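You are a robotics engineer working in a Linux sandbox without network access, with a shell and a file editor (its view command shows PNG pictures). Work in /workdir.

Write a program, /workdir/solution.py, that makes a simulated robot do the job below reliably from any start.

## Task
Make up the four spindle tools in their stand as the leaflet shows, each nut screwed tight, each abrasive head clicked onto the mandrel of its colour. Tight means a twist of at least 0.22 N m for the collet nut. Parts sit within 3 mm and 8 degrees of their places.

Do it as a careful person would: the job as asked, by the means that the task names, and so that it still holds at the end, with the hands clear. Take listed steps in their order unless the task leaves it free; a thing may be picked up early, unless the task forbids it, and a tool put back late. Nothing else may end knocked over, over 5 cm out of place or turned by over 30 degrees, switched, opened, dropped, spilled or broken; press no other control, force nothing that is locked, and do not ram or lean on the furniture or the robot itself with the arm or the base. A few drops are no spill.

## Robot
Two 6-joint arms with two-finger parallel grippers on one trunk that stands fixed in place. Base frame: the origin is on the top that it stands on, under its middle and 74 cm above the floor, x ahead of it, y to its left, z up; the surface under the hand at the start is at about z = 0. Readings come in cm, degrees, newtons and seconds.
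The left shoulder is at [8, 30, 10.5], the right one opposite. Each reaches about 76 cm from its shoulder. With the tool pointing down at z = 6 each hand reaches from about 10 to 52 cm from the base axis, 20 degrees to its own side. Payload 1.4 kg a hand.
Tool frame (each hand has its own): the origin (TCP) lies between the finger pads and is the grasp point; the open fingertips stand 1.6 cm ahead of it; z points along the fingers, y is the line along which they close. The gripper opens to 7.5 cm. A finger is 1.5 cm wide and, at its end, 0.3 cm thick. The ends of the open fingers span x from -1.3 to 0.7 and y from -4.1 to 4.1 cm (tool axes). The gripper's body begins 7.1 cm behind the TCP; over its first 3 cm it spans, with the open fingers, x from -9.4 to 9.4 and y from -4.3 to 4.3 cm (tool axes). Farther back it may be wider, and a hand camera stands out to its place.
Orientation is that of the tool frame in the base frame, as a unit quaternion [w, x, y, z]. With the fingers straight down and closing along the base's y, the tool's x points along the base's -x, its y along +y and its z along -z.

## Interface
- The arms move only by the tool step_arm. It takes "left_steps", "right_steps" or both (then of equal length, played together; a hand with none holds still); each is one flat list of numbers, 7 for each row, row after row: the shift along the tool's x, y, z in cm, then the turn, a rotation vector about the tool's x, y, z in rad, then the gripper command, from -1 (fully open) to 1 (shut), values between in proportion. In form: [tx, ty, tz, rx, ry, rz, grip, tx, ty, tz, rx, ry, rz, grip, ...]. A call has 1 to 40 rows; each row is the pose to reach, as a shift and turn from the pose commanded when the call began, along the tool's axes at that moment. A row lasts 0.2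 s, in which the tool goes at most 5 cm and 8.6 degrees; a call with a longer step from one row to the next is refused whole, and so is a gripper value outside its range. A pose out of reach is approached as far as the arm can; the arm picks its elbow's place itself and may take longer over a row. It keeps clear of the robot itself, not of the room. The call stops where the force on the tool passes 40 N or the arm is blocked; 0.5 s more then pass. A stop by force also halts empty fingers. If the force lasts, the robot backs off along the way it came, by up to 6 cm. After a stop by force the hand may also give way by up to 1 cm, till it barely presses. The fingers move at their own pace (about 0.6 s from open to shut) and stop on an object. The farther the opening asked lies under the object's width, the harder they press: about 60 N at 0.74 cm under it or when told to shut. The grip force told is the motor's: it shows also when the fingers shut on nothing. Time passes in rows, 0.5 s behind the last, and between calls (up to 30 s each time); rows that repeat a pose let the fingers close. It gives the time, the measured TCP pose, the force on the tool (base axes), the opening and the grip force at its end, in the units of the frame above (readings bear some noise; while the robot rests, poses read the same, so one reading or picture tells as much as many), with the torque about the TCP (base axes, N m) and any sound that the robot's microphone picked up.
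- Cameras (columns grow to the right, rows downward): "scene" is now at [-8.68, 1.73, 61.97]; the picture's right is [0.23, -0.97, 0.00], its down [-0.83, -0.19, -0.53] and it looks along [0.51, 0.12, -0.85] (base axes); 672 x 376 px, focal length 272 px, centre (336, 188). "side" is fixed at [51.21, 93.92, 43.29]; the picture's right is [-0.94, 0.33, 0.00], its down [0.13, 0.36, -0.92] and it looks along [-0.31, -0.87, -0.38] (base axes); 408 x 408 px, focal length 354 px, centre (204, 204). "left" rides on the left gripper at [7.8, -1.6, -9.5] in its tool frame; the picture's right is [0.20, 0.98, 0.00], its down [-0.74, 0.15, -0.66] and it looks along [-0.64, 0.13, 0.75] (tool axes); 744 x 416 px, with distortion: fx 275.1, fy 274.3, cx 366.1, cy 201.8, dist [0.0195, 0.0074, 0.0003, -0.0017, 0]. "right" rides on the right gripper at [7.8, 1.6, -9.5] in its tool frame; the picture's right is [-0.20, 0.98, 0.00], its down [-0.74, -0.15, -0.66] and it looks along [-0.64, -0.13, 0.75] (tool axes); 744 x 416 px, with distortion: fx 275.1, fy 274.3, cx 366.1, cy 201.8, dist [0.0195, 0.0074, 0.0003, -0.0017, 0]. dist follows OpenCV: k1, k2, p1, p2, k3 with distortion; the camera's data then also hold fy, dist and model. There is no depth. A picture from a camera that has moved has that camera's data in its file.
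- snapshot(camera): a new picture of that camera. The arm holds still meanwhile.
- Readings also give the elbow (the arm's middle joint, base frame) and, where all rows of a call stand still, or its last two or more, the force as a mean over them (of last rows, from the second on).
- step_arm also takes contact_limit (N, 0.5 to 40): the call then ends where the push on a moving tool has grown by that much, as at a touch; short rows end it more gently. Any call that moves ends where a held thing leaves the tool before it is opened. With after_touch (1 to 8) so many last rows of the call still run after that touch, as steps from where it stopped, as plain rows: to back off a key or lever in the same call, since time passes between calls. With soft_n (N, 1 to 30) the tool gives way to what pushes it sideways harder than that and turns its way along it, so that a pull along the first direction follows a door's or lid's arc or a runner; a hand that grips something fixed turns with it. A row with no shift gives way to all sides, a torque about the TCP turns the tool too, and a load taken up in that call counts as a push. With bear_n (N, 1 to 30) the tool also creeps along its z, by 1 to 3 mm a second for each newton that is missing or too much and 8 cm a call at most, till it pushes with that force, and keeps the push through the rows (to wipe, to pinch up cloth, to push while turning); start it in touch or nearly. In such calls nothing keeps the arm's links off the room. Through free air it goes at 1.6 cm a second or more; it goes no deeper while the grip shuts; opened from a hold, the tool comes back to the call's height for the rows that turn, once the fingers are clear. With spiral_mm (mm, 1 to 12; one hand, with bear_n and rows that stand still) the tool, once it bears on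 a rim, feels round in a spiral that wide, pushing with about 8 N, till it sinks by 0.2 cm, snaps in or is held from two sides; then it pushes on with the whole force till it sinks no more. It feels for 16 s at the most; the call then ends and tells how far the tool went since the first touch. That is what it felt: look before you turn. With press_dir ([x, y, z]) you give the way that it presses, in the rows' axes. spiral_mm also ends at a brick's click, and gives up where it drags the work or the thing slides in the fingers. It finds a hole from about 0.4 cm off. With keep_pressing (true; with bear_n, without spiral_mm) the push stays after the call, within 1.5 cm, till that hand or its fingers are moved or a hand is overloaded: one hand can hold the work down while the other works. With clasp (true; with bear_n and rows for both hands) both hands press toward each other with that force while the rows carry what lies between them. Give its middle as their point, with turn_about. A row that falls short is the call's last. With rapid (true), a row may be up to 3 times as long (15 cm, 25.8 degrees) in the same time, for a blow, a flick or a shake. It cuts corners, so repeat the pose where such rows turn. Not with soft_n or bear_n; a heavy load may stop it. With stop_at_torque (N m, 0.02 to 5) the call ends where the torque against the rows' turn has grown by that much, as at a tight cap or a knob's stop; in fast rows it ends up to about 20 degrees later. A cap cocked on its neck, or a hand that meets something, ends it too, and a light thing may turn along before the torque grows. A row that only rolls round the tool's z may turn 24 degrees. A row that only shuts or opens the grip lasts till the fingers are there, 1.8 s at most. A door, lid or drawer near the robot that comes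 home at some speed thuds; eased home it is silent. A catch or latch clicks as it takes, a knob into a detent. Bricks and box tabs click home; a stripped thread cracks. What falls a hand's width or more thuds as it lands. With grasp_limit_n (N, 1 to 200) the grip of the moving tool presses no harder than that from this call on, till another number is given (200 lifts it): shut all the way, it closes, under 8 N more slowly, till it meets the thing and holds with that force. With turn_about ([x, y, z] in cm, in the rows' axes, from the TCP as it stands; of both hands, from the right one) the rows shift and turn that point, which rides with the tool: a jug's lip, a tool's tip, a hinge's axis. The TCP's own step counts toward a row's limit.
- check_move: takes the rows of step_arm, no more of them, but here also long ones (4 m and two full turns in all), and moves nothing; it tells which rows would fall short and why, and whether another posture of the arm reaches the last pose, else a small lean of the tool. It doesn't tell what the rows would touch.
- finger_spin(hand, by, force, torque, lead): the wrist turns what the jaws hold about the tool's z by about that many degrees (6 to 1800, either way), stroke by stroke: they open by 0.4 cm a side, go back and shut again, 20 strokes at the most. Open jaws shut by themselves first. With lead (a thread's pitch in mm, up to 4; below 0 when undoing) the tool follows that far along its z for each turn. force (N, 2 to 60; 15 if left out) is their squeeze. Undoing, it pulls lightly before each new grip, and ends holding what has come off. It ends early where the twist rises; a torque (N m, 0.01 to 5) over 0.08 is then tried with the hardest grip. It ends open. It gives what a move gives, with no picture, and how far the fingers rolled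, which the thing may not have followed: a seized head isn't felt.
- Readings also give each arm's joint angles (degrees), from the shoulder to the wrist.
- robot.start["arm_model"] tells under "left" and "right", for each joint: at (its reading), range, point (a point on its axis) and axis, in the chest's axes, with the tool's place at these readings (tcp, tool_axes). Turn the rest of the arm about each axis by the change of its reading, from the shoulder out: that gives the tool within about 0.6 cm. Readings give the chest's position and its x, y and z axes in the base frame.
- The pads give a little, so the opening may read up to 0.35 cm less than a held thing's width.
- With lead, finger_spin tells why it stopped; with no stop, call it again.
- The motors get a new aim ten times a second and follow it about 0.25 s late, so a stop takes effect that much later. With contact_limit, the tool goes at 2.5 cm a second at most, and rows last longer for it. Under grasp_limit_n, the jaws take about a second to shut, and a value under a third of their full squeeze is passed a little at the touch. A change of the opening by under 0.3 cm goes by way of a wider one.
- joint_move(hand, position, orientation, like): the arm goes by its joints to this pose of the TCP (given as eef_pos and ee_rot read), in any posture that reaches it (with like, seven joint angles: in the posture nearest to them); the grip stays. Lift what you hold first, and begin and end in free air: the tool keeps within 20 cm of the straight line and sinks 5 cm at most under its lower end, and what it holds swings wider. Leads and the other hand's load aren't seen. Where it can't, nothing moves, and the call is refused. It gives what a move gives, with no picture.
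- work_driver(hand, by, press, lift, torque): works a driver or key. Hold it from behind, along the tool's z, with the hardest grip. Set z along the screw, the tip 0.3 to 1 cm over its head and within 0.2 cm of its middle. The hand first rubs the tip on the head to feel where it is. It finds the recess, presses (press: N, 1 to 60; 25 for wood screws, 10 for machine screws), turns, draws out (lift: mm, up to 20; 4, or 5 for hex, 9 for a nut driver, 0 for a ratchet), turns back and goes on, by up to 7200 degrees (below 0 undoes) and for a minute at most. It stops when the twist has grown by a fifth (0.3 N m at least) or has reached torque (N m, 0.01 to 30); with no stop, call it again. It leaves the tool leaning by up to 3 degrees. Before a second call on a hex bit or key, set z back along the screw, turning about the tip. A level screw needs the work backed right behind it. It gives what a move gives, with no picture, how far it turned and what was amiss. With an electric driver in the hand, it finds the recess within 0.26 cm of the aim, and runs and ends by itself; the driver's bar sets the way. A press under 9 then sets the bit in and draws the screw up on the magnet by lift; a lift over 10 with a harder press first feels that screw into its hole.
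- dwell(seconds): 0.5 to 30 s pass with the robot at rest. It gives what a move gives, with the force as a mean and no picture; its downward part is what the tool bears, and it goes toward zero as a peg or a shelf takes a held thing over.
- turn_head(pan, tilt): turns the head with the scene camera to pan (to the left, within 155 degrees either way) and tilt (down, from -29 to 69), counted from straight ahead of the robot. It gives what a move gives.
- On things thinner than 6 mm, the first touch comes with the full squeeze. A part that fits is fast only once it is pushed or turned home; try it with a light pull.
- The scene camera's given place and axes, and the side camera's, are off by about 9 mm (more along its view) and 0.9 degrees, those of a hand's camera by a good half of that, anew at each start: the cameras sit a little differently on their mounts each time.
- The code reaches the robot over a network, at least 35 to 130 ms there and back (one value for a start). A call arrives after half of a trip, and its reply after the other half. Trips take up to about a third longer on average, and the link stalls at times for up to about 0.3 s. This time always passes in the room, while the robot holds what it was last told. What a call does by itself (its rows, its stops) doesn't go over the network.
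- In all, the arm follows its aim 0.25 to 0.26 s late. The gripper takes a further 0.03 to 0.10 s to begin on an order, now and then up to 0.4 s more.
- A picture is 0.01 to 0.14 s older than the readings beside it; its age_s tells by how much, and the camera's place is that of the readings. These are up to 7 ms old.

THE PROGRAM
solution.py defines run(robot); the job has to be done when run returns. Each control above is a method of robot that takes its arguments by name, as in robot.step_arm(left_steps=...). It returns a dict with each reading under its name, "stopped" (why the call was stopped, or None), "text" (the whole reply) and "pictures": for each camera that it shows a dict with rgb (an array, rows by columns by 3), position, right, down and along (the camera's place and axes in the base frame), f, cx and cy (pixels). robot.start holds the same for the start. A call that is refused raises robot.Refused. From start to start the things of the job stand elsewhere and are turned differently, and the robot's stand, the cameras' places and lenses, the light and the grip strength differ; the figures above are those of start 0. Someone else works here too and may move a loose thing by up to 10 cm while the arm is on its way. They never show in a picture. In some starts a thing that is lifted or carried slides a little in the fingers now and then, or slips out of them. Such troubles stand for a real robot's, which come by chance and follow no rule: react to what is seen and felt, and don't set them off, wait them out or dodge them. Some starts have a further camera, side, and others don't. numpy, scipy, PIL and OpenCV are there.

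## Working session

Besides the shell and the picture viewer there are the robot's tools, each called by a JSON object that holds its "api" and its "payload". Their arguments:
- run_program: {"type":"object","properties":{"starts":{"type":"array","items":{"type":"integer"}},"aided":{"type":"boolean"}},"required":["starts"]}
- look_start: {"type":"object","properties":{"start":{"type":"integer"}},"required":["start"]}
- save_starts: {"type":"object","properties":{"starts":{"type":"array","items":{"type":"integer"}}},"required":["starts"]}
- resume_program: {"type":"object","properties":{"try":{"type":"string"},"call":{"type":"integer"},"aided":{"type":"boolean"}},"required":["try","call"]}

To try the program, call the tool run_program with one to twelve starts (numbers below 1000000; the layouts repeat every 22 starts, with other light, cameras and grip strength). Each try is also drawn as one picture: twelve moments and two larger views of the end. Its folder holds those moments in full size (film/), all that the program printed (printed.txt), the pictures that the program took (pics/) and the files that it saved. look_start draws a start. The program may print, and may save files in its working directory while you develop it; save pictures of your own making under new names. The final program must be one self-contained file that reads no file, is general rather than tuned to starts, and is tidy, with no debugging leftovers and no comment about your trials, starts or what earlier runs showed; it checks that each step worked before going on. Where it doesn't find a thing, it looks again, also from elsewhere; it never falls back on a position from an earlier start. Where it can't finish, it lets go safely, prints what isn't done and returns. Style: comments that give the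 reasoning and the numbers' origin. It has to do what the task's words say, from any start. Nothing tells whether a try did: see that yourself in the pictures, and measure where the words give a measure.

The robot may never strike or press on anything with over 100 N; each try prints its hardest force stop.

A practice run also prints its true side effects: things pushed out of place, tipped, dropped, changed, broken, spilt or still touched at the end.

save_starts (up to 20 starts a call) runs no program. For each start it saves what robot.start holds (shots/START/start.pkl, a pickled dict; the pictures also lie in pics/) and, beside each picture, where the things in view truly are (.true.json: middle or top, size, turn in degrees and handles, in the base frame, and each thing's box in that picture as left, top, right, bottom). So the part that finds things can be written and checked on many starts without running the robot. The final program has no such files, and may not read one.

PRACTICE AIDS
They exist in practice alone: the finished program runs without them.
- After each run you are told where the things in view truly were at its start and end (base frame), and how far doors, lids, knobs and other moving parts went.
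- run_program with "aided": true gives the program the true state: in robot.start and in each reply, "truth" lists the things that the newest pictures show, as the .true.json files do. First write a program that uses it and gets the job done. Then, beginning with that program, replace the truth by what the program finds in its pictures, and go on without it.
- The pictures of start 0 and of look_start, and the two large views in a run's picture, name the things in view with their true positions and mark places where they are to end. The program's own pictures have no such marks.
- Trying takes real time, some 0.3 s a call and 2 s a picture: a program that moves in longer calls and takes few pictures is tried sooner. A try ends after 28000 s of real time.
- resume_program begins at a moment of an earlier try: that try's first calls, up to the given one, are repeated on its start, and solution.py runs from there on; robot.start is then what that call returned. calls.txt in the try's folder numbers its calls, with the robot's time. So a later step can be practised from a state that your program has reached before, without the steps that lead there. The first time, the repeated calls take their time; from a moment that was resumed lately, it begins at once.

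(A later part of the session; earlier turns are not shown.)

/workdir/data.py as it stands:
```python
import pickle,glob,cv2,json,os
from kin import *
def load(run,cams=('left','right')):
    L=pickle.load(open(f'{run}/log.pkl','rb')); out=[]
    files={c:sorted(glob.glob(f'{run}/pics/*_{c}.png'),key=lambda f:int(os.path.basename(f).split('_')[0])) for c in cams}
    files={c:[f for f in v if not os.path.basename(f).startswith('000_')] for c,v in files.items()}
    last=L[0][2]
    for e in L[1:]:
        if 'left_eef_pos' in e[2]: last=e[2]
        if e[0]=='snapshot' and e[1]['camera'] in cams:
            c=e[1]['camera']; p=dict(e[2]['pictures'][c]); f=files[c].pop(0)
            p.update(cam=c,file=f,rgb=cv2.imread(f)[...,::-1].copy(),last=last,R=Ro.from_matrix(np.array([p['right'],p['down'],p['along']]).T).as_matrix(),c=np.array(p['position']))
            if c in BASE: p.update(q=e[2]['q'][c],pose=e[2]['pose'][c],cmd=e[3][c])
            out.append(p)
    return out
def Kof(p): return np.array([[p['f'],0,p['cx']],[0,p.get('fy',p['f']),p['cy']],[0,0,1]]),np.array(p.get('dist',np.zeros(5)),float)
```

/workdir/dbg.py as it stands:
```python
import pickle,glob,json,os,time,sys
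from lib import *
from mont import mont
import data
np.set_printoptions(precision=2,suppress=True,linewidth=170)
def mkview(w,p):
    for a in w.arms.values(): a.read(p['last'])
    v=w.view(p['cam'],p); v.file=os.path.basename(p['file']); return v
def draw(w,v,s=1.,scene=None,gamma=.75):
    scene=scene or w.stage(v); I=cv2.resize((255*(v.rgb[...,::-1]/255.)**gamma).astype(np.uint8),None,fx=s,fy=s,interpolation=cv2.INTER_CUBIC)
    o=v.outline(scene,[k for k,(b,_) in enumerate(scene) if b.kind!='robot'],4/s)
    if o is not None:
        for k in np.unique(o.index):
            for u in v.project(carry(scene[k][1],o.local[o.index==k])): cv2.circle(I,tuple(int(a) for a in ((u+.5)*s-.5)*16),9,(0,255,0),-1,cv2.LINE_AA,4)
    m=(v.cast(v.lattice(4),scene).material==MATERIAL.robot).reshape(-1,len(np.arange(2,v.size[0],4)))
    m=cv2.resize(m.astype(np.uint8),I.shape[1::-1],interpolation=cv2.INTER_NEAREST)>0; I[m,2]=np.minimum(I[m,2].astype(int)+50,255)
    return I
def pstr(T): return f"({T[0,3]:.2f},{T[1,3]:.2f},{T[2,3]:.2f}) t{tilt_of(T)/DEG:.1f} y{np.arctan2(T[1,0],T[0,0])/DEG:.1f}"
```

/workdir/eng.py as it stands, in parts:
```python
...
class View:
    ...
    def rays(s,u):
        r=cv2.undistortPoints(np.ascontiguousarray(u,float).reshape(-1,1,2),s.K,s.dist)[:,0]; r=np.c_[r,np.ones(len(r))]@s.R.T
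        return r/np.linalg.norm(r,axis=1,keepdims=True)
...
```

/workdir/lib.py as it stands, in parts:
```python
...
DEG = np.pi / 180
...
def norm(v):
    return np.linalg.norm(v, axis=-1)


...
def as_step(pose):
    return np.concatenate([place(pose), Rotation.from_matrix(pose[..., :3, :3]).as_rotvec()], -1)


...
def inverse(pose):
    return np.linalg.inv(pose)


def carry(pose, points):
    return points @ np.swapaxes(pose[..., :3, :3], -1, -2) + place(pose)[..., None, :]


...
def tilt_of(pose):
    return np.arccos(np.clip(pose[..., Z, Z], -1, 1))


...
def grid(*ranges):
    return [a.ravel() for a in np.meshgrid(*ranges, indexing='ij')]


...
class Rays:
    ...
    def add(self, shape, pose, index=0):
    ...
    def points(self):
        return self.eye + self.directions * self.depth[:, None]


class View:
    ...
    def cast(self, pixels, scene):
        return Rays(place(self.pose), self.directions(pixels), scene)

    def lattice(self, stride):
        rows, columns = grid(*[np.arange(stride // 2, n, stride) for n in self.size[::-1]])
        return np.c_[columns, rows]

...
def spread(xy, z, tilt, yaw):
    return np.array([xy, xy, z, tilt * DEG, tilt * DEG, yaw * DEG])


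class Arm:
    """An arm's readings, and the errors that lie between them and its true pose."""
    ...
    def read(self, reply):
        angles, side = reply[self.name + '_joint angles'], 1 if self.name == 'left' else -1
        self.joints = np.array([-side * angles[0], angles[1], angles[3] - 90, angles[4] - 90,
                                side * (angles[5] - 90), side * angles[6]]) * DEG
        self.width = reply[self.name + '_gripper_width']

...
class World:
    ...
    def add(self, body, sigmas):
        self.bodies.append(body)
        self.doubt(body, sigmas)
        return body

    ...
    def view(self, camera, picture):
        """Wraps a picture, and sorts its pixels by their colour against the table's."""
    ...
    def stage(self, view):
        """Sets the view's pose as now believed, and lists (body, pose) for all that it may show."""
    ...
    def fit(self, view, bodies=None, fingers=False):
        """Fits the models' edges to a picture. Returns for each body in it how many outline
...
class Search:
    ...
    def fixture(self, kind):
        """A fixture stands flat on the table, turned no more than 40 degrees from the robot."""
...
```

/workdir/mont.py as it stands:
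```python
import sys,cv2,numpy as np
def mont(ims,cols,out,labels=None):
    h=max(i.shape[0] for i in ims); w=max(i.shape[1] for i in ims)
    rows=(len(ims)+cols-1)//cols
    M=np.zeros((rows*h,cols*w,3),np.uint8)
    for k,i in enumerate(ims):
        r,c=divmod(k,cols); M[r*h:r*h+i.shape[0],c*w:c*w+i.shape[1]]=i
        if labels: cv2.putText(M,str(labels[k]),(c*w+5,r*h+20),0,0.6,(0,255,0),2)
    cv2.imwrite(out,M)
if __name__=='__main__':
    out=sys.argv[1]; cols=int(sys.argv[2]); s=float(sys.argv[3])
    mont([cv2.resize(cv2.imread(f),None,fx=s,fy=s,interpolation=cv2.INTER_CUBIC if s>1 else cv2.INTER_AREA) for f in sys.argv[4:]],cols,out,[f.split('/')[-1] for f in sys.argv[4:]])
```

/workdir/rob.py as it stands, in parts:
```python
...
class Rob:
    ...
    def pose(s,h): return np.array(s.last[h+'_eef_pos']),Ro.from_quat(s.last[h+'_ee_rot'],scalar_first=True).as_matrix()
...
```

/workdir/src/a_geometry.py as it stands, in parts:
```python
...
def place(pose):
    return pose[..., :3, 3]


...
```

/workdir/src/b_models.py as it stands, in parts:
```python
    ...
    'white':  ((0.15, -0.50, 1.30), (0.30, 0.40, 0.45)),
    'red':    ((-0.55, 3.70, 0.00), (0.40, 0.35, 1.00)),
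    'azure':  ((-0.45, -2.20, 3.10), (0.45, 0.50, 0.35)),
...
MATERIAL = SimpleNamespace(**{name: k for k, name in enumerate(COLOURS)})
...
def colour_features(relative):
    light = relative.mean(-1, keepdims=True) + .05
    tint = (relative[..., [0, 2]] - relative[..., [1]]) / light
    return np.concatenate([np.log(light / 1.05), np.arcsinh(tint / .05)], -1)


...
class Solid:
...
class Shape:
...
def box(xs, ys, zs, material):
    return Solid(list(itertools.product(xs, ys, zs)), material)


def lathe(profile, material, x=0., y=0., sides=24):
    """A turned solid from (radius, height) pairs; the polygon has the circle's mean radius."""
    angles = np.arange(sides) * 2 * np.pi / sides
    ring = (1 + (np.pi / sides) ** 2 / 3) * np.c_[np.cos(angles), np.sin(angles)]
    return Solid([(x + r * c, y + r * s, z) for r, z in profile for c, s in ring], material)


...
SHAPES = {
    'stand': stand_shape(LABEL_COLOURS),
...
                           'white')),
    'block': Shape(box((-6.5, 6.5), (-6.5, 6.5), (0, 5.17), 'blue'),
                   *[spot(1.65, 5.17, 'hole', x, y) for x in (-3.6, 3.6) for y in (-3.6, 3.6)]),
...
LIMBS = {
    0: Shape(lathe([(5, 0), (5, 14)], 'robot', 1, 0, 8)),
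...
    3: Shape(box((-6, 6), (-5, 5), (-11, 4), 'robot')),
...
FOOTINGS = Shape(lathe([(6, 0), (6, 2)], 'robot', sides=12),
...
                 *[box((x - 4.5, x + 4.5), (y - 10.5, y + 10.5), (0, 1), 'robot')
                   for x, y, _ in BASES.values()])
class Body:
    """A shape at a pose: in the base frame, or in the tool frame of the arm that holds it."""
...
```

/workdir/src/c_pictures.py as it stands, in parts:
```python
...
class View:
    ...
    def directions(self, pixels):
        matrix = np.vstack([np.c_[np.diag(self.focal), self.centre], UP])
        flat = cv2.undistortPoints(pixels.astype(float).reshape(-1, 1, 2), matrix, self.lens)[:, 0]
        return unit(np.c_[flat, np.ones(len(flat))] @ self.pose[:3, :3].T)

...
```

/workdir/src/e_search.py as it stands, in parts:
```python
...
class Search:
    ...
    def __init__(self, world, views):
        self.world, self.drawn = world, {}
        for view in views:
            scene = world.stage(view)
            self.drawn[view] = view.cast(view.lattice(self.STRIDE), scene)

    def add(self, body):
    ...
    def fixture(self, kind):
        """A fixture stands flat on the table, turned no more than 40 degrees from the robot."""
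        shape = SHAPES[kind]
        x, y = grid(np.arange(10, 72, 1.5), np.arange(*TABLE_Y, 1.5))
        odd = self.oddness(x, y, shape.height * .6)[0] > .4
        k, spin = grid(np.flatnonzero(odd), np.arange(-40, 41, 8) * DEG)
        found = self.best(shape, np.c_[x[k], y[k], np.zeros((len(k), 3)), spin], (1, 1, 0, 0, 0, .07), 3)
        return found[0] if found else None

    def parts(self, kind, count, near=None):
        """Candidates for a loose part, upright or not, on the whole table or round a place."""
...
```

View /workdir/tmp/a.png

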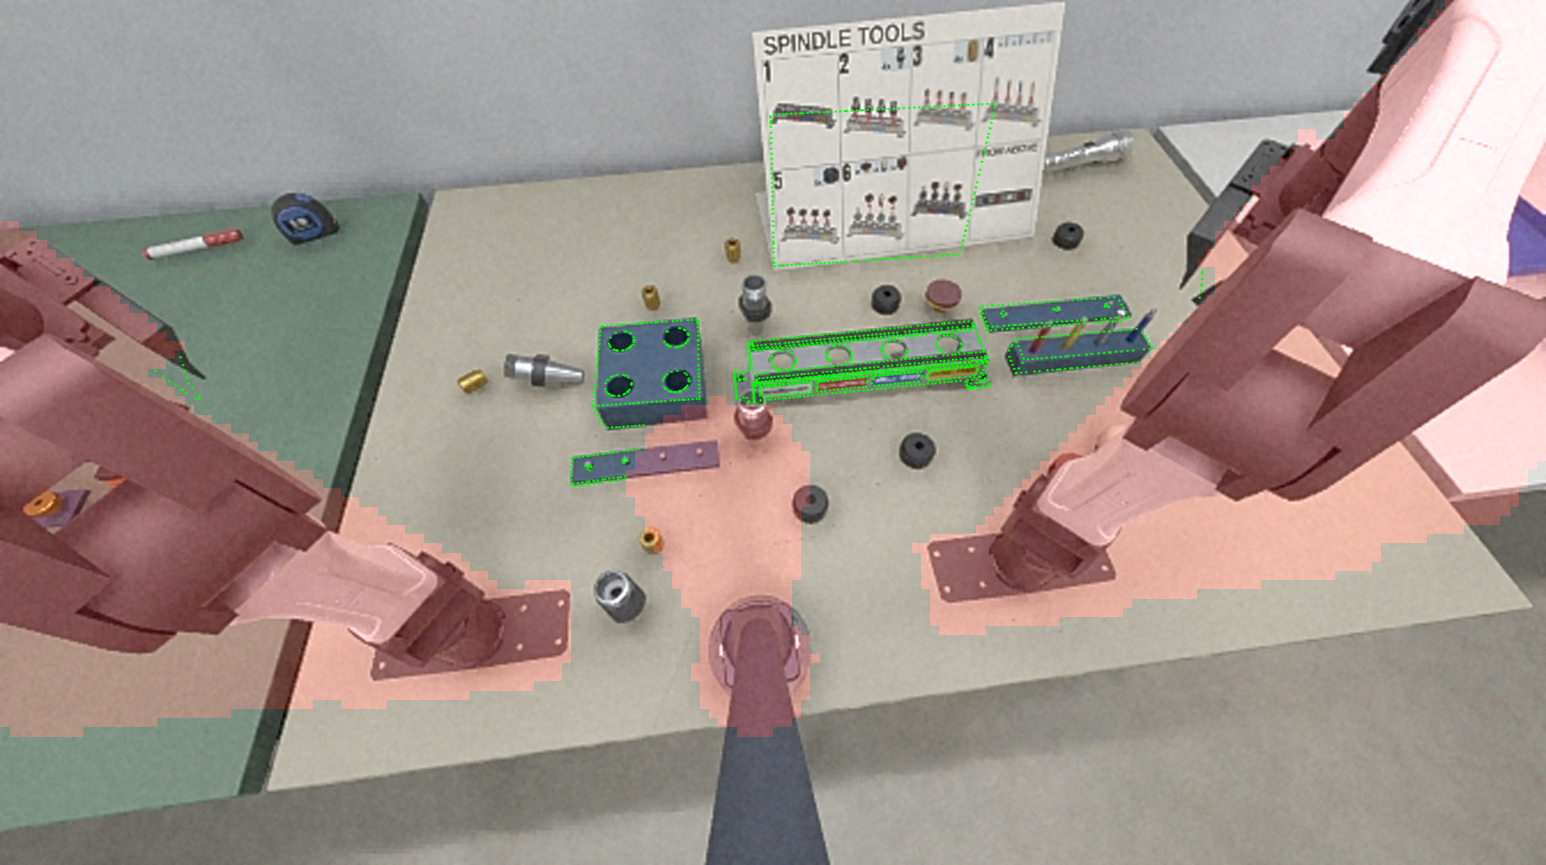

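```bash
cd /workdir && ls src && python - <<'E'
import re
s=open('src/b_models.py').read()
s=s.replace("""                 lathe([(3, 0), (3, 45)], 'robot', sides=8),
""","""                 Solid([(x + dx, dy, z) for x, z in ((0, 0), (-11, 50))
                        for dx in (-2.5, 2.5) for dy in (-2.5, 2.5)], 'robot'),
""")
s=s.replace("for y in (-15, 15) for x, z in ((-5, 0), (0, 21), (5, 0))]","for y in (-20, 20) for x, z in ((-7, 0), (0, 28), (7, 0))]")
s=s.replace("1: Shape(box((-4.5, 4.5), (-5.5, 5.5), (-4, 31), 'robot')),","1: Shape(box((-3.6, 3.6), (-4.2, 4.2), (-4, 30), 'robot')),")
s=s.replace("2: Shape(box((-4, 28), (-5, 5), (-3, 10), 'robot')),","2: Shape(box((-3.5, 28), (-4.2, 4.2), (-3, 9.5), 'robot')),")
s=s.replace("lathe([(6, 0), (6, 14)], 'robot', 1, 0, 8)","lathe([(5, 0), (5, 14)], 'robot', 1, 0, 8)")
s=s.replace("box((x - 5, x + 5), (y - 10.5, y + 10.5), (0, 2), 'robot')","box((x - 4.5, x + 4.5), (y - 10.5, y + 10.5), (0, 1), 'robot')")
open('src/b_models.py','w').write(s)
E
cat src/*.py > lib.py
cat > tmp/t1.py <<'E'
import sys; sys.path.insert(0,'.')
from dbg import *
P=data.load('runs/006_start'+sys.argv[1],('left','right','scene','side'))
w=World(); sc=[mkview(w,p) for p in P if p['cam']=='scene']
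t=time.time(); S=Search(w,sc)
for k in('stand','leaflet','block','rack','long strip','short strip'):
    f=S.fixture(k); b=w.add(Body(k,f.pose),spread(2,0,0,3)); S.add(b); print(k,pstr(f.pose),round(f.gain),round(f.merit,2),round(time.time()-t,1))
fx=[b for b in w.bodies if b.kind!='leaflet']
V=list(sc); first=set()
print({b.kind[:5]:(int(n),round(float(s),2)) for b,(n,s) in w.fit(sc[0],fx).items()})
for p in P[1:]:
    v=mkview(w,p); V.append(v); t=time.time(); w.stage(v); T0=v.pose.copy()
    r=w.fit(v,fx,fingers=p['cam'] not in first); first.add(p['cam'])
    d=as_step(inverse(T0)@v.pose)
    print(v.file[:5],f'{norm(d[:3]):.2f} {norm(d[3:])/DEG:.2f}',' '.join(f'{b.kind[:3]}{n}:{s:.2f}' for b,(n,s) in r.items()),round(time.time()-t,1))
for b in w.bodies: print(b.kind,pstr(b.pose))
for a in w.arms.values(): e=a.errors; print(e[:6]/DEG,e[6:12]/DEG,e[18:21],e[21:24]/DEG,e[24:27],e[27:]/DEG)
mont([draw(w,V[i],1.25) for i in (0,1,2,17,18,25)],2,'tmp/a.png')
pickle.dump((w,V),open(f'tmp/w{sys.argv[1]}.pkl','wb'))
E
export OMP_NUM_THREADS=1; python tmp/t1.py 7
```

```text
a_geometry.py
b_models.py
c_pictures.py
d_world.py
e_search.py
stand (35.16,-17.96,0.00) t0.0 y0.5 383 2.82 0.6
leaflet (71.16,-27.66,0.00) t0.0 y-35.0 1735 3.63 0.9
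block (37.65,10.10,0.00) t0.0 y0.4 373 3.84 1.2
rack (35.76,-48.35,0.00) t0.0 y-3.7 88 2.66 1.4
long strip (25.55,12.66,0.00) t0.0 y0.3 96 2.17 1.6
short strip (43.81,-48.28,0.00) t0.0 y-1.3 78 3.5 1.9
{'stand': (585, 0.89), 'block': (133, 0.99), 'rack': (56, 0.96), 'long ': (96, 0.62), 'short': (62, 0.84)}
008_l 1.47 3.71 sta750:0.81 blo296:0.95 rac44:0.86 lon77:0.77 sho47:0.62 fin130:0.86 fin121:0.74 0.2
011_l 0.28 0.27 sta1001:0.79 blo233:1.00 rac62:0.84 lon210:0.32 sho64:0.67 0.2
013_l 0.27 0.53 sta923:0.83 blo176:0.98 rac15:0.87 lon220:0.51 sho74:0.57 0.1
015_l 0.07 0.22 sta964:0.79 blo252:0.97 rac30:0.40 lon196:0.28 sho47:0.70 0.1
018_l 0.11 0.27 sta1047:0.79 blo193:0.98 rac30:0.73 sho23:0.48 0.1
020_l 0.05 0.36 sta810:0.83 blo198:0.98 rac22:0.59 sho52:0.69 0.1
022_l 0.07 0.17 sta614:0.80 blo52:0.92 rac15:0.93 sho52:0.71 0.1
025_l 0.06 0.22 sta822:0.79 blo182:1.00 rac13:0.85 lon106:0.21 sho31:0.77 0.1
027_l 0.02 0.08 sta667:0.77 blo305:0.99 lon152:0.25 0.1
029_l 0.07 0.20 sta691:0.87 blo143:1.00 rac25:1.00 lon218:0.51 sho63:0.54 0.1
032_l 0.15 0.37 sta618:0.78 rac19:0.68 lon61:0.02 sho60:0.53 0.1
034_l 0.06 0.15 sta648:0.93 rac42:1.00 lon17:0.00 sho83:0.45 0.1
037_l 0.09 0.33 sta356:0.90 blo272:1.00 lon165:0.25 0.0
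039_l 0.03 0.07 sta299:0.86 blo242:0.99 lon89:0.31 0.0
041_l 0.08 0.23 sta875:0.91 rac22:1.00 sho44:0.45 0.1
044_l 0.03 0.27 sta403:0.95 blo246:1.00 lon185:0.48 0.1
048_r 0.76 3.70 sta921:0.92 rac186:0.94 sho162:0.58 fin130:0.97 fin140:0.90 0.2
050_r 0.98 0.83 sta629:0.88 blo220:1.00 lon112:0.20 0.1
053_r 0.04 0.15 sta974:0.79 blo38:1.00 lon7:0.00 0.1
055_r 0.11 0.30 sta1150:0.97 blo56:1.00 lon54:0.26 0.1
057_r 0.14 0.43 sta1436:0.95 blo286:1.00 rac52:0.98 lon107:0.41 sho16:0.38 0.1
060_r 0.05 0.34 sta665:0.94 blo222:1.00 lon160:0.41 0.1
062_r 0.11 0.32 sta472:0.91 blo320:1.00 lon127:0.47 0.1
064_r 0.04 0.35 sta413:0.91 blo305:0.95 lon235:0.44 0.1
067_r 0.05 0.23 sta582:0.93 blo275:1.00 rac1:1.00 lon98:0.22 0.1
069_r 0.15 0.20 sta868:0.93 rac45:0.62 sho28:0.50 0.1
071_r 0.06 0.10 sta1015:0.88 blo265:0.98 rac19:1.00 lon47:0.21 0.1
074_r 0.02 0.02 sta872:0.88 blo158:1.00 lon71:0.25 0.1
076_r 0.03 0.19 sta258:0.93 rac107:0.91 sho167:0.53 0.0
078_r 0.15 0.22 sta312:0.98 rac123:0.94 sho121:0.40 0.0
081_r 0.15 0.31 sta597:0.98 blo154:1.00 lon50:0.18 0.1
stand (32.35,-17.90,-0.00) t0.0 y-0.3
leaflet (71.16,-27.66,0.00) t0.0 y-35.0
block (35.54,9.61,-0.00) t0.0 y-0.3
rack (31.67,-47.39,-0.00) t0.0 y-0.4
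long strip (23.33,9.69,0.00) t0.0 y-0.3
short strip (39.73,-46.96,0.00) t0.0 y-0.7
[ 0.89  0.33 -0.27  1.   -4.62  1.12] [  0.    -0.31  -0.71  -4.92 -10.89   0.  ] [0.16 0.48 0.07] [ 0.18 -0.73  0.2 ] [ 0.72 -0.24 -0.86] [-0.45  0.23  0.39]
[ 0.26  0.16 -0.28  4.02 -1.43 -1.13] [ 0.   -0.33 -0.54 -4.66 -8.81  0.  ] [ 0.93 -0.39 -0.32] [ 0.15 -0.6   0.12] [ 0.43  0.26 -0.09] [-0.03  0.06 -0.58]
```

View /workdir/tmp/a.png

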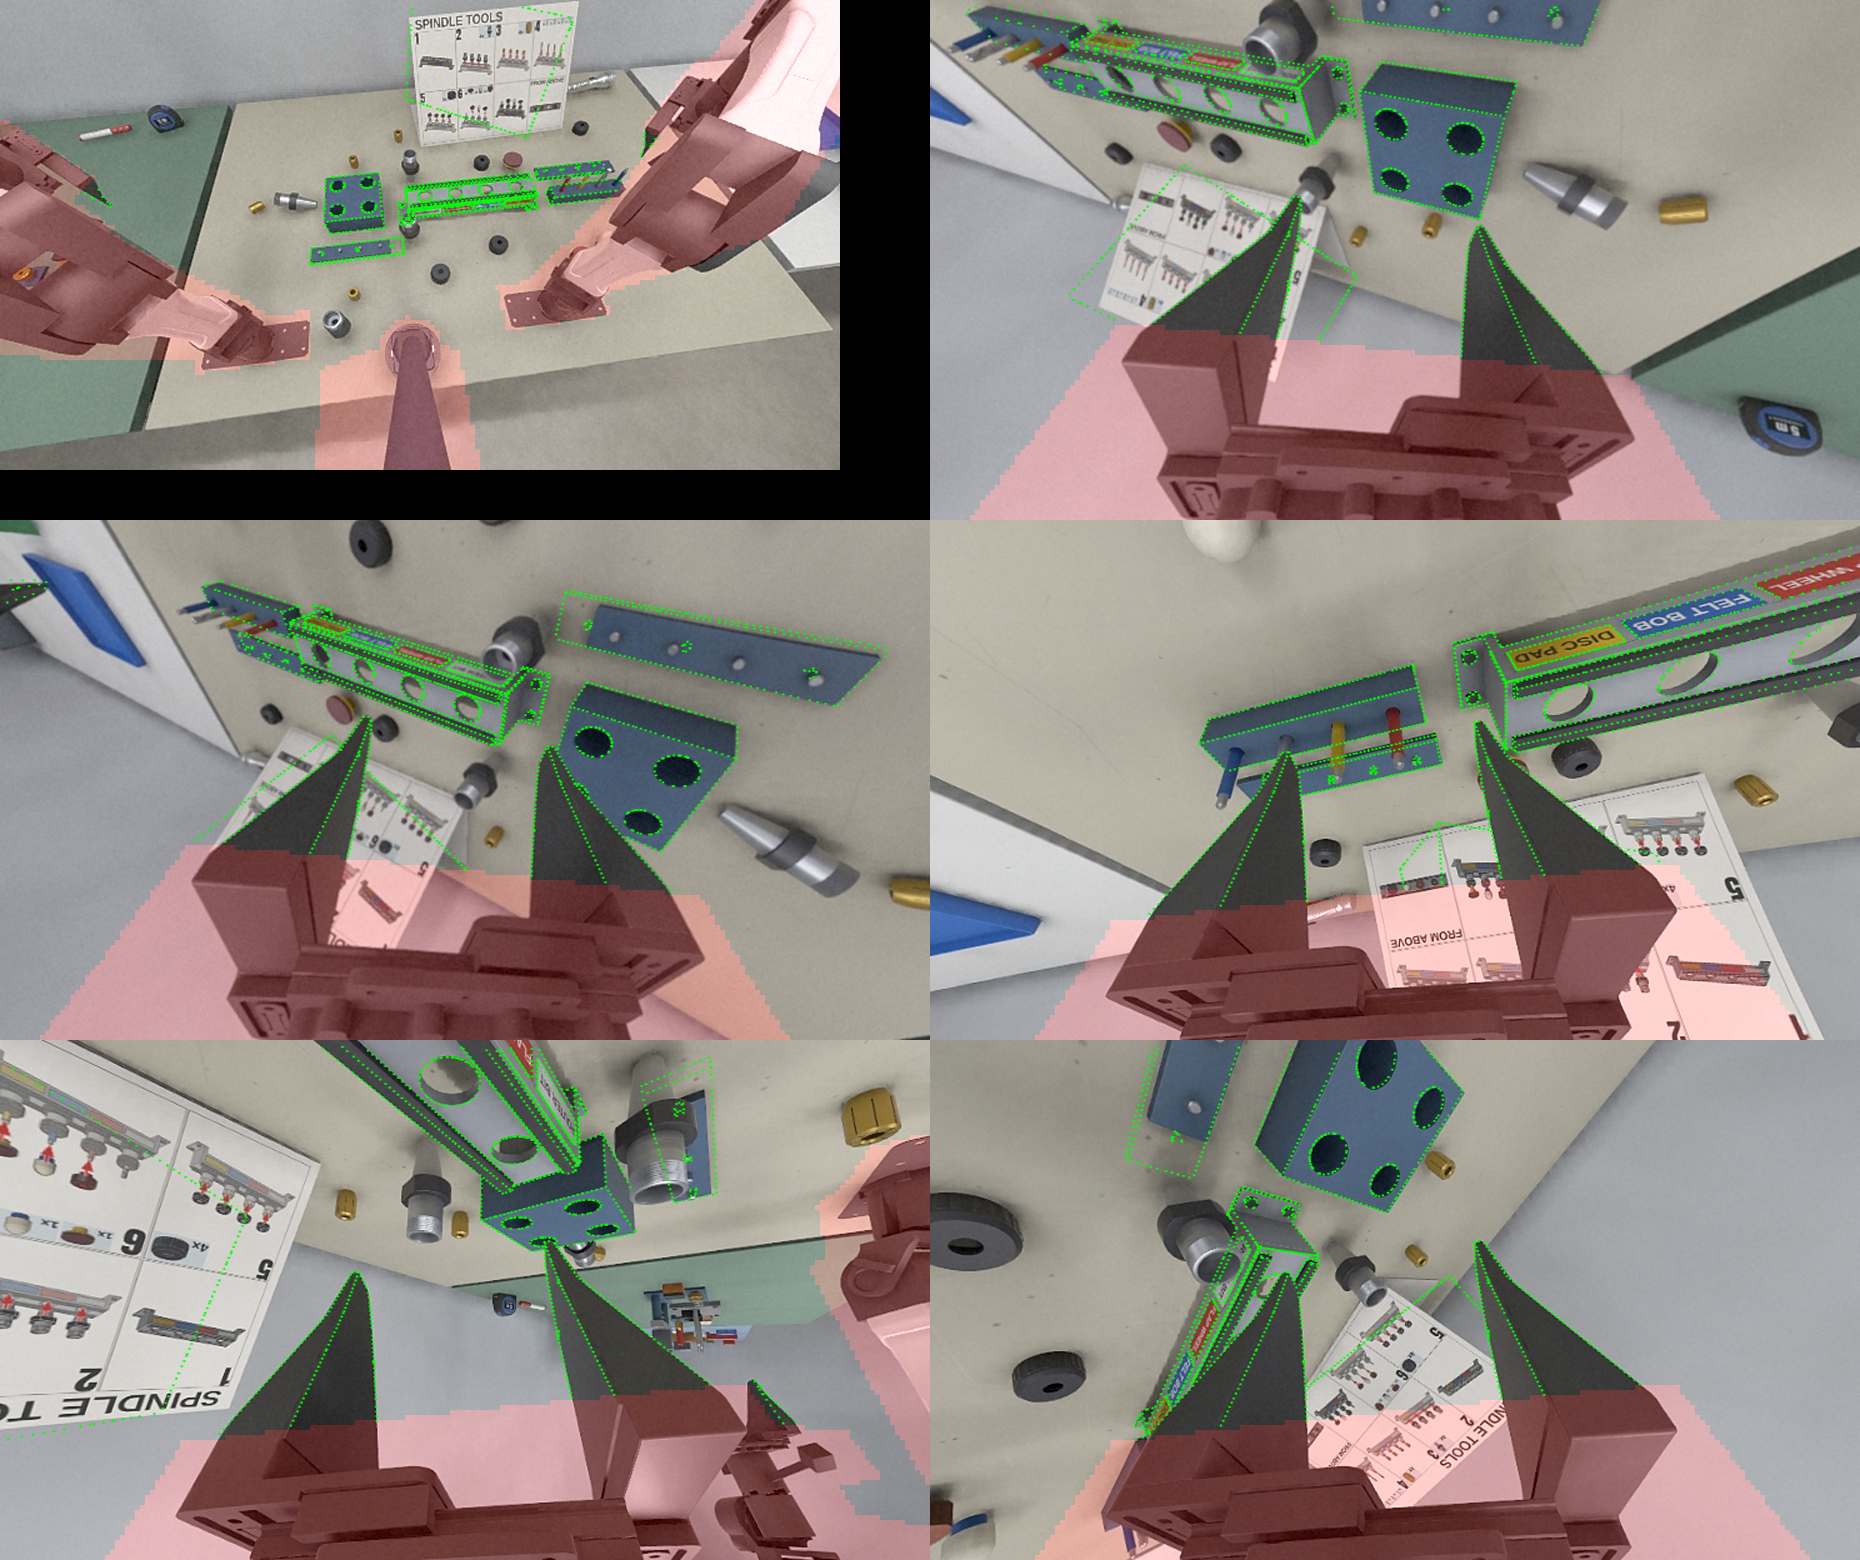

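```bash
cd /workdir && cat > tmp/t2.py <<'E'
import sys; sys.path.insert(0,'.')
from dbg import *
w,V=pickle.load(open('tmp/w7.pkl','rb')); v=V[0]; w.stage(v); e=place(v.pose)
d=v.directions(np.array([(753,32),(1064,3),(773,266),(1035,237),(755,192),(437,191),(268,790),(1155,128),(1530,605)])/2.3-.28)
B=e+d*(-e[2]/d[:,2:]); print(B[2:])
for i in(0,1): print(e+d[i]*(B[i+2,1]-e[1])/d[i,1])
def tri(L):
    A=0;b=0
    for k,u in L:
        w.stage(V[k]); d=V[k].directions(np.array([u])/1.25)[0]; M=np.eye(3)-np.outer(d,d); A=A+M; b=b+M@place(V[k].pose)
    return np.linalg.solve(A,b)
print(tri([(0,(753/2.3*1.25,32/2.3*1.25)),(18,(222,1402-1040))]))
w.stage(V[1]); d=V[1].directions(np.array([(1348-930,270)])/1.25)[0]; e=place(V[1].pose); print(e-d*e[2]/d[2])
im=cv2.GaussianBlur(v.rgb.astype(np.float32),(0,0),1)/w.table_colour['scene']
for u in [(450,8),(440,95),(400,12),(200,40),(300,40),(560,80),(100,130),(300,350)]: print(u,colour_features(im[u[1],u[0]]))
E
export OMP_NUM_THREADS=1; python tmp/t2.py; python mont.py tmp/a.png 3 0.9 shots/{1,4,9,13,16,19}/pics/000_scene.png
```

```text
[[ 55.55  -9.05   0.  ]
 [ 55.94 -51.61   0.  ]
 [ 73.79  -8.36   0.  ]
 [ 82.28  46.49   0.  ]
 [ -6.36  47.21  -0.  ]
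 [ 81.19 -84.57   0.  ]
 [ -6.88 -82.56   0.  ]]
[73.62 -9.05 24.47]
[ 72.51 -51.61  25.49]
[70.32 -8.85 25.88]
[75.5  -9.13  0.  ]
(450, 8) [ 0.27 -0.3   1.09]
(440, 95) [ 0.23 -0.15  1.21]
(400, 12) [-0.02 -0.12  1.24]
(200, 40) [ 0.   -0.95  1.56]
(300, 40) [-0.03 -0.67  1.62]
(560, 80) [-1.2  -0.24  1.62]
(100, 130) [-0.39 -2.26 -0.76]
(300, 350) [-0.17 -0.25  0.65]
```

View /workdir/tmp/a.png

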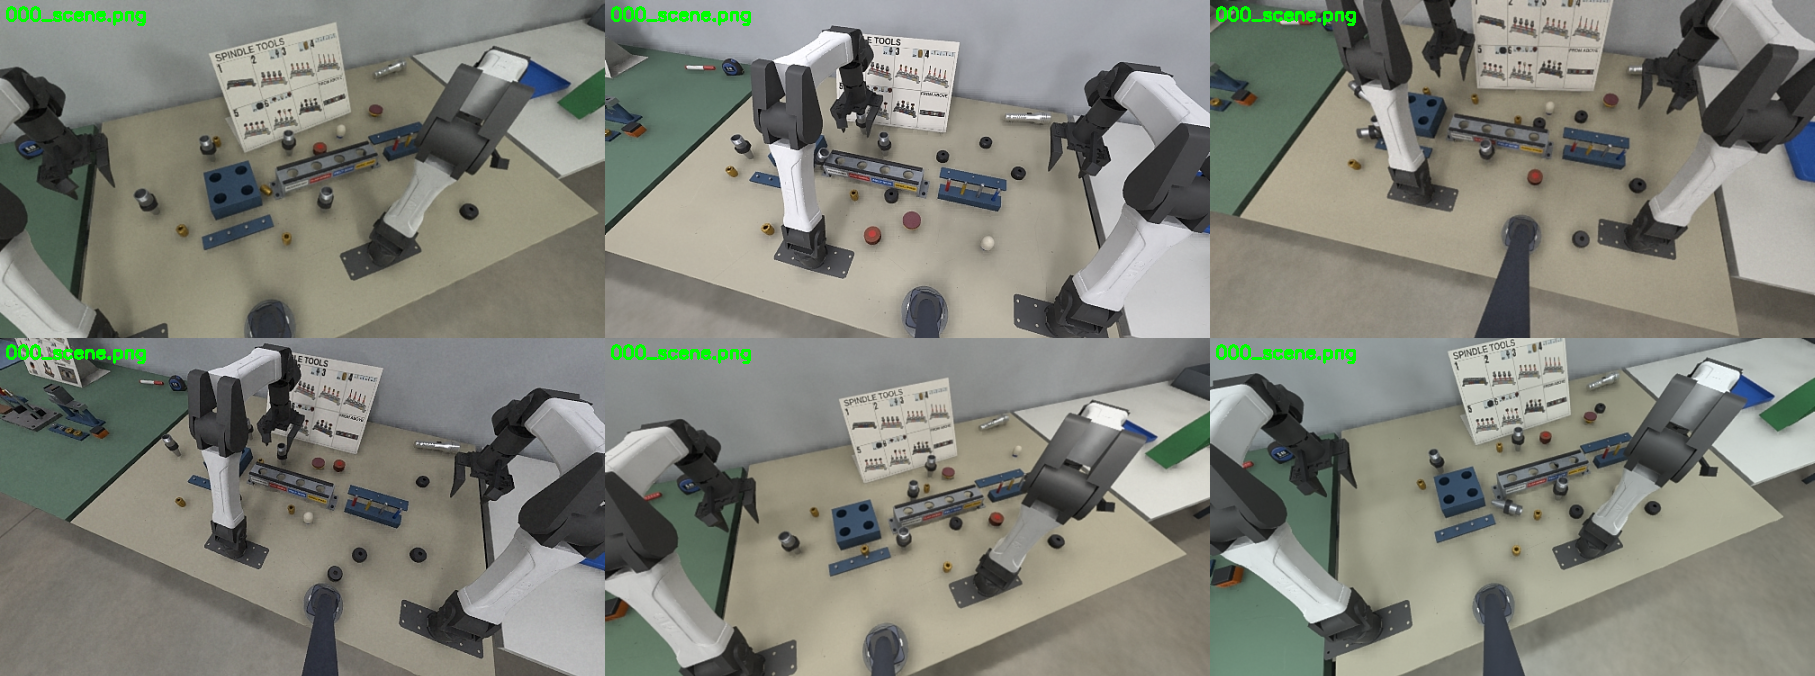

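```bash
cd /workdir && python - <<'E'
s=open('src/b_models.py').read()
s=s.replace("""    'leaflet': Shape(Solid([(x, y, z) for y in (-20, 20) for x, z in ((-7, 0), (0, 28), (7, 0))],
                           'white')),""","""    'leaflet': Shape(Solid([(x, y, z) for y in (-21, 21) for x, z in ((0, 0), (14.85, 25.7), (20, 0))],
                           'paper')),""")
s=s.replace("""    'red':    (""","""    'paper':  ((0.15, -0.25, 1.15), (0.28, 0.30, 0.35)),
    'wall':   ((0.00, -0.80, 1.65), (0.28, 0.35, 0.35)),
    'red':    (""")
open('src/b_models.py','w').write(s)
s=open('src/e_search.py').read()
s=s.replace("""            self.drawn[view] = view.cast(view.lattice(self.STRIDE), scene)
""","""            rays = self.drawn[view] = view.cast(view.lattice(self.STRIDE), scene)
            rays.material[(rays.index < 0) & (rays.points()[:, X] > 77)] = MATERIAL.wall
""")
s=s.replace("""(1, 1, 0, 0, 0, .07), 3)
        return found[0] if found else None""","""(1, 1, 0, 0, 0, .07), 4)
        # A place that shows in many views gains most; one that fits has the best merit.
        return max(found, key=lambda f: f.merit**3 * f.gain, default=None)""")
s=s.replace("x, y = grid(np.arange(10, 72, 1.5)","x, y = grid(np.arange(10, 75, 1.5)")
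open('src/e_search.py','w').write(s)
E
cat src/*.py > lib.py
cat >> dbg.py <<'E'
NAME={'collet chuck':'chuck','spring collet':'collet','collet nut':'nut'}
def truth(s): return [(NAME.get(t['name'],t['name']),np.array(t['centre']),t) for t in json.load(open(f'shots/{s%22}/pics/000_scene.true.json'))['things']]
E
cat > tmp/t1.py <<'E'
import sys; sys.path.insert(0,'.')
from dbg import *
s=int(sys.argv[1]); P=data.load(f'runs/006_start{s}',('left','right','scene','side'))
w=World(); sc=[mkview(w,p) for p in P if p['cam']=='scene']
t=time.time(); S=Search(w,sc)
for k in('stand','block'):
    f=S.fixture(k); b=w.add(Body(k,f.pose),spread(2,0,0,3)); S.add(b)
V=list(sc); first=set(); w.fit(sc[0])
for p in P[1::2]:
    v=mkview(w,p); V.append(v); r=w.fit(v,fingers=p['cam'] not in first); first.add(p['cam'])
S=Search(w,V); print(len(V),time.time()-t)
for k in('leaflet','rack','long strip','short strip'):
    f=S.fixture(k); b=w.add(Body(k,f.pose),spread(.5,0,0,2)); S.add(b); print(k,pstr(f.pose),round(f.gain),round(f.merit,2),round(time.time()-t,1))
for v in V: w.fit(v)
print([pstr(b.pose) for b in w.bodies])
S=Search(w,V); T=truth(s)
for kind,n in(('chuck',4),('nut',4),('flap wheel',1),('disc pad',1),('collet',4),('felt bob',1)):
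    F=S.parts(kind,n); took=[]; o=[]
    for f in F:
        c=carry(f.pose,SHAPES[kind].ball[0][None])[0]
        if any(norm(c-a)<3 for a in took): continue
        took.append(c); e=min([norm(c-a[1]) for a in T if a[0]==kind]+[99])
        o.append(f"{'*' if len(took)<=n else ''}({c[0]:.0f},{c[1]:.0f},{c[2]:.1f}) t{tilt_of(f.pose)/DEG:.0f} g{f.gain:.0f} m{f.merit:.1f} e{e:.1f}")
        if len(took)<=n: S.add(w.add(Body(kind,f.pose),spread(.3,.3,5,10)))
    print(kind,round(time.time()-t),' | '.join(o[:n+2]))
mont([draw(w,V[i],1.25) for i in (0,2,9,15)],2,'tmp/a.png')
pickle.dump((w,V),open(f'tmp/w{s}.pkl','wb'))
E
export OMP_NUM_THREADS=1; python tmp/t1.py 7 > tmp/o7 & python tmp/t1.py 14 > tmp/o14; wait; python tmp/t1.py 12; cat tmp/o7 tmp/o14
```

```text
17 2.9033501148223877
leaflet (58.95,27.86,0.00) t0.0 y-3.9 6587 2.17 5.0
rack (32.38,-6.98,0.00) t0.0 y-0.4 1876 2.8 6.7
long strip (40.29,-7.87,0.00) t0.0 y-0.4 2062 3.43 8.2
short strip (24.18,51.70,0.00) t0.0 y0.5 832 3.36 9.6
['(32.88,22.54,0.00) t0.0 y-0.4', '(36.06,50.05,0.00) t0.0 y-0.3', '(59.28,27.90,0.00) t0.0 y-4.2', '(32.20,-6.96,0.00) t0.0 y-0.3', '(40.20,-7.81,0.00) t0.0 y-0.3', '(24.07,51.63,0.00) t0.0 y-0.4']
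chuck 13 *(36,42,6.2) t171 g517 m3.1 e1.2 | *(48,13,4.8) t1 g474 m2.1 e0.1 | *(36,63,4.9) t2 g343 m2.8 e0.3 | *(42,-44,2.3) t87 g224 m2.6 e57.2 | (46,-44,2.3) t72 g221 m2.6 e56.8 | (37,-44,4.9) t7 g171 m2.1 e58.1
nut 15 *(17,13,1.2) t0 g315 m2.4 e0.3 | *(22,24,1.2) t180 g233 m2.1 e0.1 | *(40,25,1.2) t180 g212 m2.3 e0.4 | *(13,-9,1.2) t180 g174 m2.6 e21.6 | (32,8,3.1) t19 g120 m1.1 e15.8 | (24,-44,1.3) t0 g27 m0.8 e56.9
flap wheel 17 *(45,-12,2.3) t92 g434 m3.5 e0.6 | (34,-25,2.1) t174 g28 m0.4 e17.1
disc pad 18 *(34,-24,1.6) t2 g196 m3.0 e99.0 | (29,44,1.6) t178 g49 m0.6 e99.0 | (53,38,2.1) t174 g-1 m-0.0 e99.0
collet 20 *(52,38,1.7) t179 g157 m3.5 e0.2 | *(28,43,1.2) t88 g147 m3.1 e0.1 | *(12,19,1.9) t179 g137 m3.3 e0.2 | *(13,56,1.7) t179 g72 m3.0 e0.3
felt bob 22 *(30,4,2.6) t0 g135 m1.0 e99.0 | (39,-69,1.9) t77 g45 m1.9 e99.0 | (38,-63,3.1) t162 g34 m1.2 e99.0
17 3.0393612384796143
leaflet (55.07,-29.72,0.00) t0.0 y0.1 13277 2.41 5.3
rack (31.42,-47.82,0.00) t0.0 y-0.3 845 2.85 7.0
long strip (39.29,-48.58,0.00) t0.0 y-2.4 863 3.13 8.5
short strip (23.46,11.19,0.00) t0.0 y-0.3 1198 3.47 10.0
['(32.19,-17.96,-0.00) t0.0 y-0.4', '(35.41,9.55,-0.00) t0.0 y-0.4', '(54.92,-30.31,0.00) t0.0 y1.4', '(31.48,-47.46,0.00) t0.0 y-0.4', '(39.42,-48.34,0.00) t0.0 y-0.5', '(23.40,11.13,0.00) t0.0 y-0.3']
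chuck 14 *(43,-5,4.9) t2 g765 m2.3 e0.8 | *(25,-3,4.9) t1 g742 m2.7 e0.8 | *(38,24,2.2) t74 g358 m3.0 e0.7 | *(28,-3,3.1) t62 g234 m1.0 e3.4 | (37,25,5.0) t170 g132 m1.1 e3.1 | (5,13,6.5) t178 g132 m1.8 e1.9
nut 16 *(15,-8,1.2) t1 g363 m2.8 e0.7 | *(20,-22,1.2) t180 g345 m2.6 e15.1 | *(45,-24,1.2) t180 g316 m2.5 e1.1 | *(54,-56,1.2) t179 g152 m2.6 e1.5 | (5,14,3.7) t163 g72 m1.5 e24.0
flap wheel 17 *(14,-39,2.8) t180 g244 m3.0 e1.5 | (44,-33,2.0) t178 g75 m0.6 e29.6
disc pad 19 *(43,-32,1.5) t0 g355 m3.1 e99.0 | (58,-4,2.0) t172 g9 m0.1 e99.0 | (31,66,3.0) t167 g4 m0.7 e99.0
collet 21 *(58,-3,1.8) t178 g218 m3.3 e0.9 | *(50,10,1.7) t1 g169 m3.1 e0.8 | *(12,11,1.4) t74 g99 m2.6 e0.9 | *(38,34,1.3) t93 g51 m2.9 e0.7 | (31,69,2.3) t18 g5 m1.7 e35.8 | (-5,2,1.8) t6 g3 m1.4 e20.0
felt bob 22 *(27,-4,3.3) t14 g46 m1.4 e99.0 | (17,-46,2.6) t2 g21 m0.5 e99.0 | (34,78,2.1) t116 g7 m1.8 e99.0
17 3.112724781036377
leaflet (52.65,-13.84,0.00) t0.0 y10.3 16069 2.46 5.7
rack (29.99,-31.52,0.00) t0.0 y0.8 988 2.41 7.3
long strip (20.70,28.98,0.00) t0.0 y0.3 591 2.9 8.9
short strip (38.11,-33.61,0.00) t0.0 y-1.1 645 2.16 10.7
['(29.99,-1.77,0.00) t0.0 y0.4', '(32.85,25.78,0.00) t0.0 y0.3', '(52.75,-13.53,0.00) t0.0 y9.2', '(29.65,-31.31,0.00) t0.0 y0.3', '(20.65,28.61,0.00) t0.0 y0.3', '(37.76,-33.52,0.00) t0.0 y0.1']
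chuck 15 *(35,4,4.9) t1 g661 m3.1 e2.2 | *(47,5,4.9) t1 g533 m2.2 e2.4 | *(36,39,4.9) t0 g248 m2.5 e2.4 | *(59,-67,2.1) t93 g236 m2.3 e72.9 | (53,-66,5.5) t3 g214 m2.2 e70.9 | (56,-67,4.9) t4 g213 m2.1 e72.4
nut 17 *(45,-16,1.2) t179 g333 m2.3 e2.2 | *(16,-23,1.2) t179 g249 m2.5 e2.4 | *(33,-48,2.2) t96 g106 m1.7 e2.9 | *(17,-45,2.1) t176 g79 m1.7 e14.4 | (6,1,2.1) t89 g78 m2.7 e26.3
flap wheel 19 *(36,-24,2.5) t1 g430 m2.7 e2.5 | (24,7,2.5) t170 g80 m0.4 e32.7
disc pad 21 *(24,7,1.6) t0 g765 m3.6 e99.0 | (2,21,2.4) t173 g12 m1.0 e99.0 | (27,78,4.7) t135 g7 m0.5 e99.0
collet 23 *(9,9,1.8) t1 g77 m2.3 e2.1 | *(8,14,1.8) t179 g62 m3.0 e2.0 | *(23,38,1.8) t54 g37 m3.2 e2.1 | *(1,21,1.7) t179 g21 m3.3 e2.4 | (26,78,3.6) t5 g10 m1.4 e40.8
felt bob 24 *(48,1,1.9) t68 g33 m0.4 e99.0 | (37,-79,3.9) t174 g31 m0.9 e99.0 | (49,-79,4.0) t178 g29 m1.0 e99.0
```

```bash
cd /workdir && cat > tmp/t3.py <<'E'
import sys; sys.path.insert(0,'.')
from dbg import *
import lib
s=int(sys.argv[1]); P=data.load(f'runs/006_start{s}',('left','right','scene','side'))
w=World(); sc=[mkview(w,p) for p in P if p['cam']=='scene']
S=Search(w,sc)
for k in('stand','block'):
    f=S.fixture(k); b=w.add(Body(k,f.pose),spread(5,0,0,5)); S.add(b)
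V=list(sc); first=set(); w.fit(sc[0]); st=w.bodies[0]; print(pstr(st.pose), [t[1] for t in truth(s) if t[0]=='red mandrel'])
PS=Arm.PLAY_SPREAD.copy()
def show():
    print(pstr(st.pose),np.sqrt(np.diag(w.cov))[w.slots[st]])
    for a in w.arms.values(): e=a.errors; print('  ',e[:6]/DEG,e[7:11]/DEG,e[18:21],e[21:24]/DEG,e[24:27],e[27:]/DEG)
Arm.PLAY_SPREAD=PS*float(sys.argv[2])
for p in P[1:]:
    v=mkview(w,p); V.append(v); r=w.fit(v,fingers=p['cam'] not in first); first.add(p['cam'])
show(); Arm.PLAY_SPREAD=PS
for v in V: w.fit(v)
show()
E
export OMP_NUM_THREADS=1; python tmp/t3.py 14 1 >tmp/o7 & python tmp/t3.py 14 4; wait; cat tmp/o7;  python tmp/t3.py 7 4 >tmp/o7 & python tmp/t3.py 12 4; wait; cat tmp/o7
```

```text
(29.63,-0.27,0.00) t0.0 y1.6 [array([ 27.5, -25.3,   4.6])]
(30.12,-2.03,0.00) t0.0 y0.0 [0.28 0.33 0.    nan  nan 0.01]
   [ 0.08  0.45 -0.68 -5.31  0.77  1.38] [-0.35 -0.54 -3.99 -8.38] [-0.31  0.37  0.32] [ 0.05 -0.64  0.02] [ 0.69 -0.1  -0.73] [-0.11  0.09  0.1 ]
   [ 0.73 -0.01 -0.31 -5.74 -1.63 -4.17] [-0.41 -0.58 -5.03 -7.18] [ 0.18 -0.15  0.27] [-0.19 -0.86  0.15] [-0.35 -0.02  0.91] [0.3  0.03 0.06]
(30.10,-2.03,0.00) t0.0 y0.1 [0.26 0.3  0.    nan  nan 0.01]
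   [ 0.07  0.37 -0.17 -5.89  0.62  1.48] [-0.54 -0.76 -5.09 -7.96] [-0.27  0.38  0.46] [ 0.05 -0.93  0.09] [ 0.69 -0.1  -0.78] [-0.14  0.2   0.18]
   [ 0.8  -0.09 -0.21 -5.61 -1.95 -4.12] [-0.47 -0.57 -5.35 -5.15] [ 0.13 -0.08  0.26] [-0.02 -0.69  0.19] [-0.35 -0.02  0.9 ] [0.29 0.08 0.03]
(29.63,-0.27,0.00) t0.0 y1.6 [array([ 27.5, -25.3,   4.6])]
(30.05,-2.02,0.00) t0.0 y0.0 [0.27 0.32 0.    nan  nan 0.01]
   [-0.03  0.32 -0.1  -5.88  0.6   1.5 ] [-0.59 -0.74 -5.04 -8.52] [-0.25  0.39  0.45] [ 0.02 -0.93  0.11] [ 0.69 -0.1  -0.78] [-0.16  0.21  0.2 ]
   [ 0.89  0.22 -0.4  -5.58 -1.86 -4.26] [-0.43 -0.53 -5.2  -4.41] [ 0.13 -0.17  0.23] [-0.04 -0.92  0.15] [-0.35 -0.01  0.92] [0.29 0.06 0.13]
(30.05,-2.01,0.00) t0.0 y0.1 [0.26 0.3  0.    nan  nan 0.01]
   [-0.01  0.36 -0.04 -6.01  0.59  1.55] [-0.6  -0.82 -5.28 -8.59] [-0.27  0.38  0.46] [-0.01 -1.01  0.13] [ 0.7  -0.09 -0.8 ] [-0.16  0.22  0.24]
   [ 0.89  0.11 -0.25 -5.58 -1.9  -4.12] [-0.46 -0.5  -5.02 -4.73] [ 0.13 -0.1   0.25] [ 0.02 -0.86  0.15] [-0.36 -0.    0.91] [0.31 0.06 0.16]
(33.97,22.79,0.00) t0.0 y-0.2 [array([32.5, -0.3,  4.6])]
(32.92,22.36,-0.00) t0.0 y-0.5 [0.32 0.34 0.    nan  nan 0.01]
   [-0.68  0.44 -0.18 -0.66  0.85  1.53] [-0.32 -0.53 -3.91 -8.7 ] [-0.16  0.11  0.05] [-0.05 -1.1  -0.17] [-0.66 -0.1   0.69] [-0.11 -0.1  -0.07]
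   [-0.68  0.3   0.16  2.78  0.28  1.14] [-0.18 -0.56 -4.65 -8.45] [ 0.4  -0.11  0.15] [-0.13 -0.18 -0.17] [ 0.36  0.31 -0.87] [-0.37 -0.18 -0.39]
(32.83,22.37,-0.00) t0.0 y-0.6 [0.3  0.33 0.    nan  nan 0.01]
   [-0.7   0.49 -0.18 -0.65  0.83  1.63] [ -0.35  -0.49  -4.1  -11.08] [-0.18  0.11 -0.  ] [-0.09 -1.21 -0.18] [-0.65 -0.08  0.63] [-0.09 -0.02  0.05]
   [-0.75  0.17 -0.04  2.78  0.78  1.03] [-0.34 -0.56 -5.2  -7.72] [ 0.46 -0.15  0.03] [-0.33 -0.51 -0.14] [ 0.39  0.28 -0.92] [-0.43 -0.16 -0.51]
(34.86,-17.59,0.00) t0.0 y1.2 [array([ 32.5, -40.3,   4.6])]
(32.11,-18.01,0.00) t0.0 y-0.4 [0.3  0.33 0.    nan  nan 0.01]
   [ 0.85  0.24 -0.19  1.04 -4.59  0.94] [-0.34 -0.57 -4.44 -8.96] [-0.11  0.4   0.13] [ 0.22 -0.63  0.22] [ 0.69 -0.27 -0.81] [-0.5   0.19  0.25]
   [ 0.25 -0.02  0.26  3.5  -1.43 -0.98] [-0.3  -0.59 -4.37 -8.04] [ 0.6  -0.49 -0.06] [ 0.05 -0.5   0.05] [ 0.41  0.28 -0.03] [-0.02 -0.01 -0.46]
(32.10,-17.96,0.00) t0.0 y-0.3 [0.29 0.31 0.    nan  nan 0.01]
   [ 0.93  0.31 -0.31  1.   -4.64  1.12] [ -0.35  -0.73  -5.04 -10.68] [-0.12  0.41  0.07] [ 0.21 -0.71  0.21] [ 0.72 -0.24 -0.87] [-0.46  0.24  0.41]
   [ 0.29  0.12 -0.13  3.88 -1.38 -1.1 ] [-0.28 -0.52 -4.71 -8.21] [ 0.68 -0.47 -0.28] [ 0.06 -0.63  0.07] [ 0.43  0.26 -0.1 ] [-0.04  0.06 -0.58]/workdir/tmp/t3.py:12: RuntimeWarning: invalid value encountered in sqrt
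  print(pstr(st.pose),np.sqrt(np.diag(w.cov))[w.slots[st]])
/workdir/tmp/t3.py:12: RuntimeWarning: invalid value encountered in sqrt
  print(pstr(st.pose),np.sqrt(np.diag(w.cov))[w.slots[st]])
/workdir/tmp/t3.py:12: RuntimeWarning: invalid value encountered in sqrt
  print(pstr(st.pose),np.sqrt(np.diag(w.cov))[w.slots[st]])
/workdir/tmp/t3.py:12: RuntimeWarning: invalid value encountered in sqrt
  print(pstr(st.pose),np.sqrt(np.diag(w.cov))[w.slots[st]])
```

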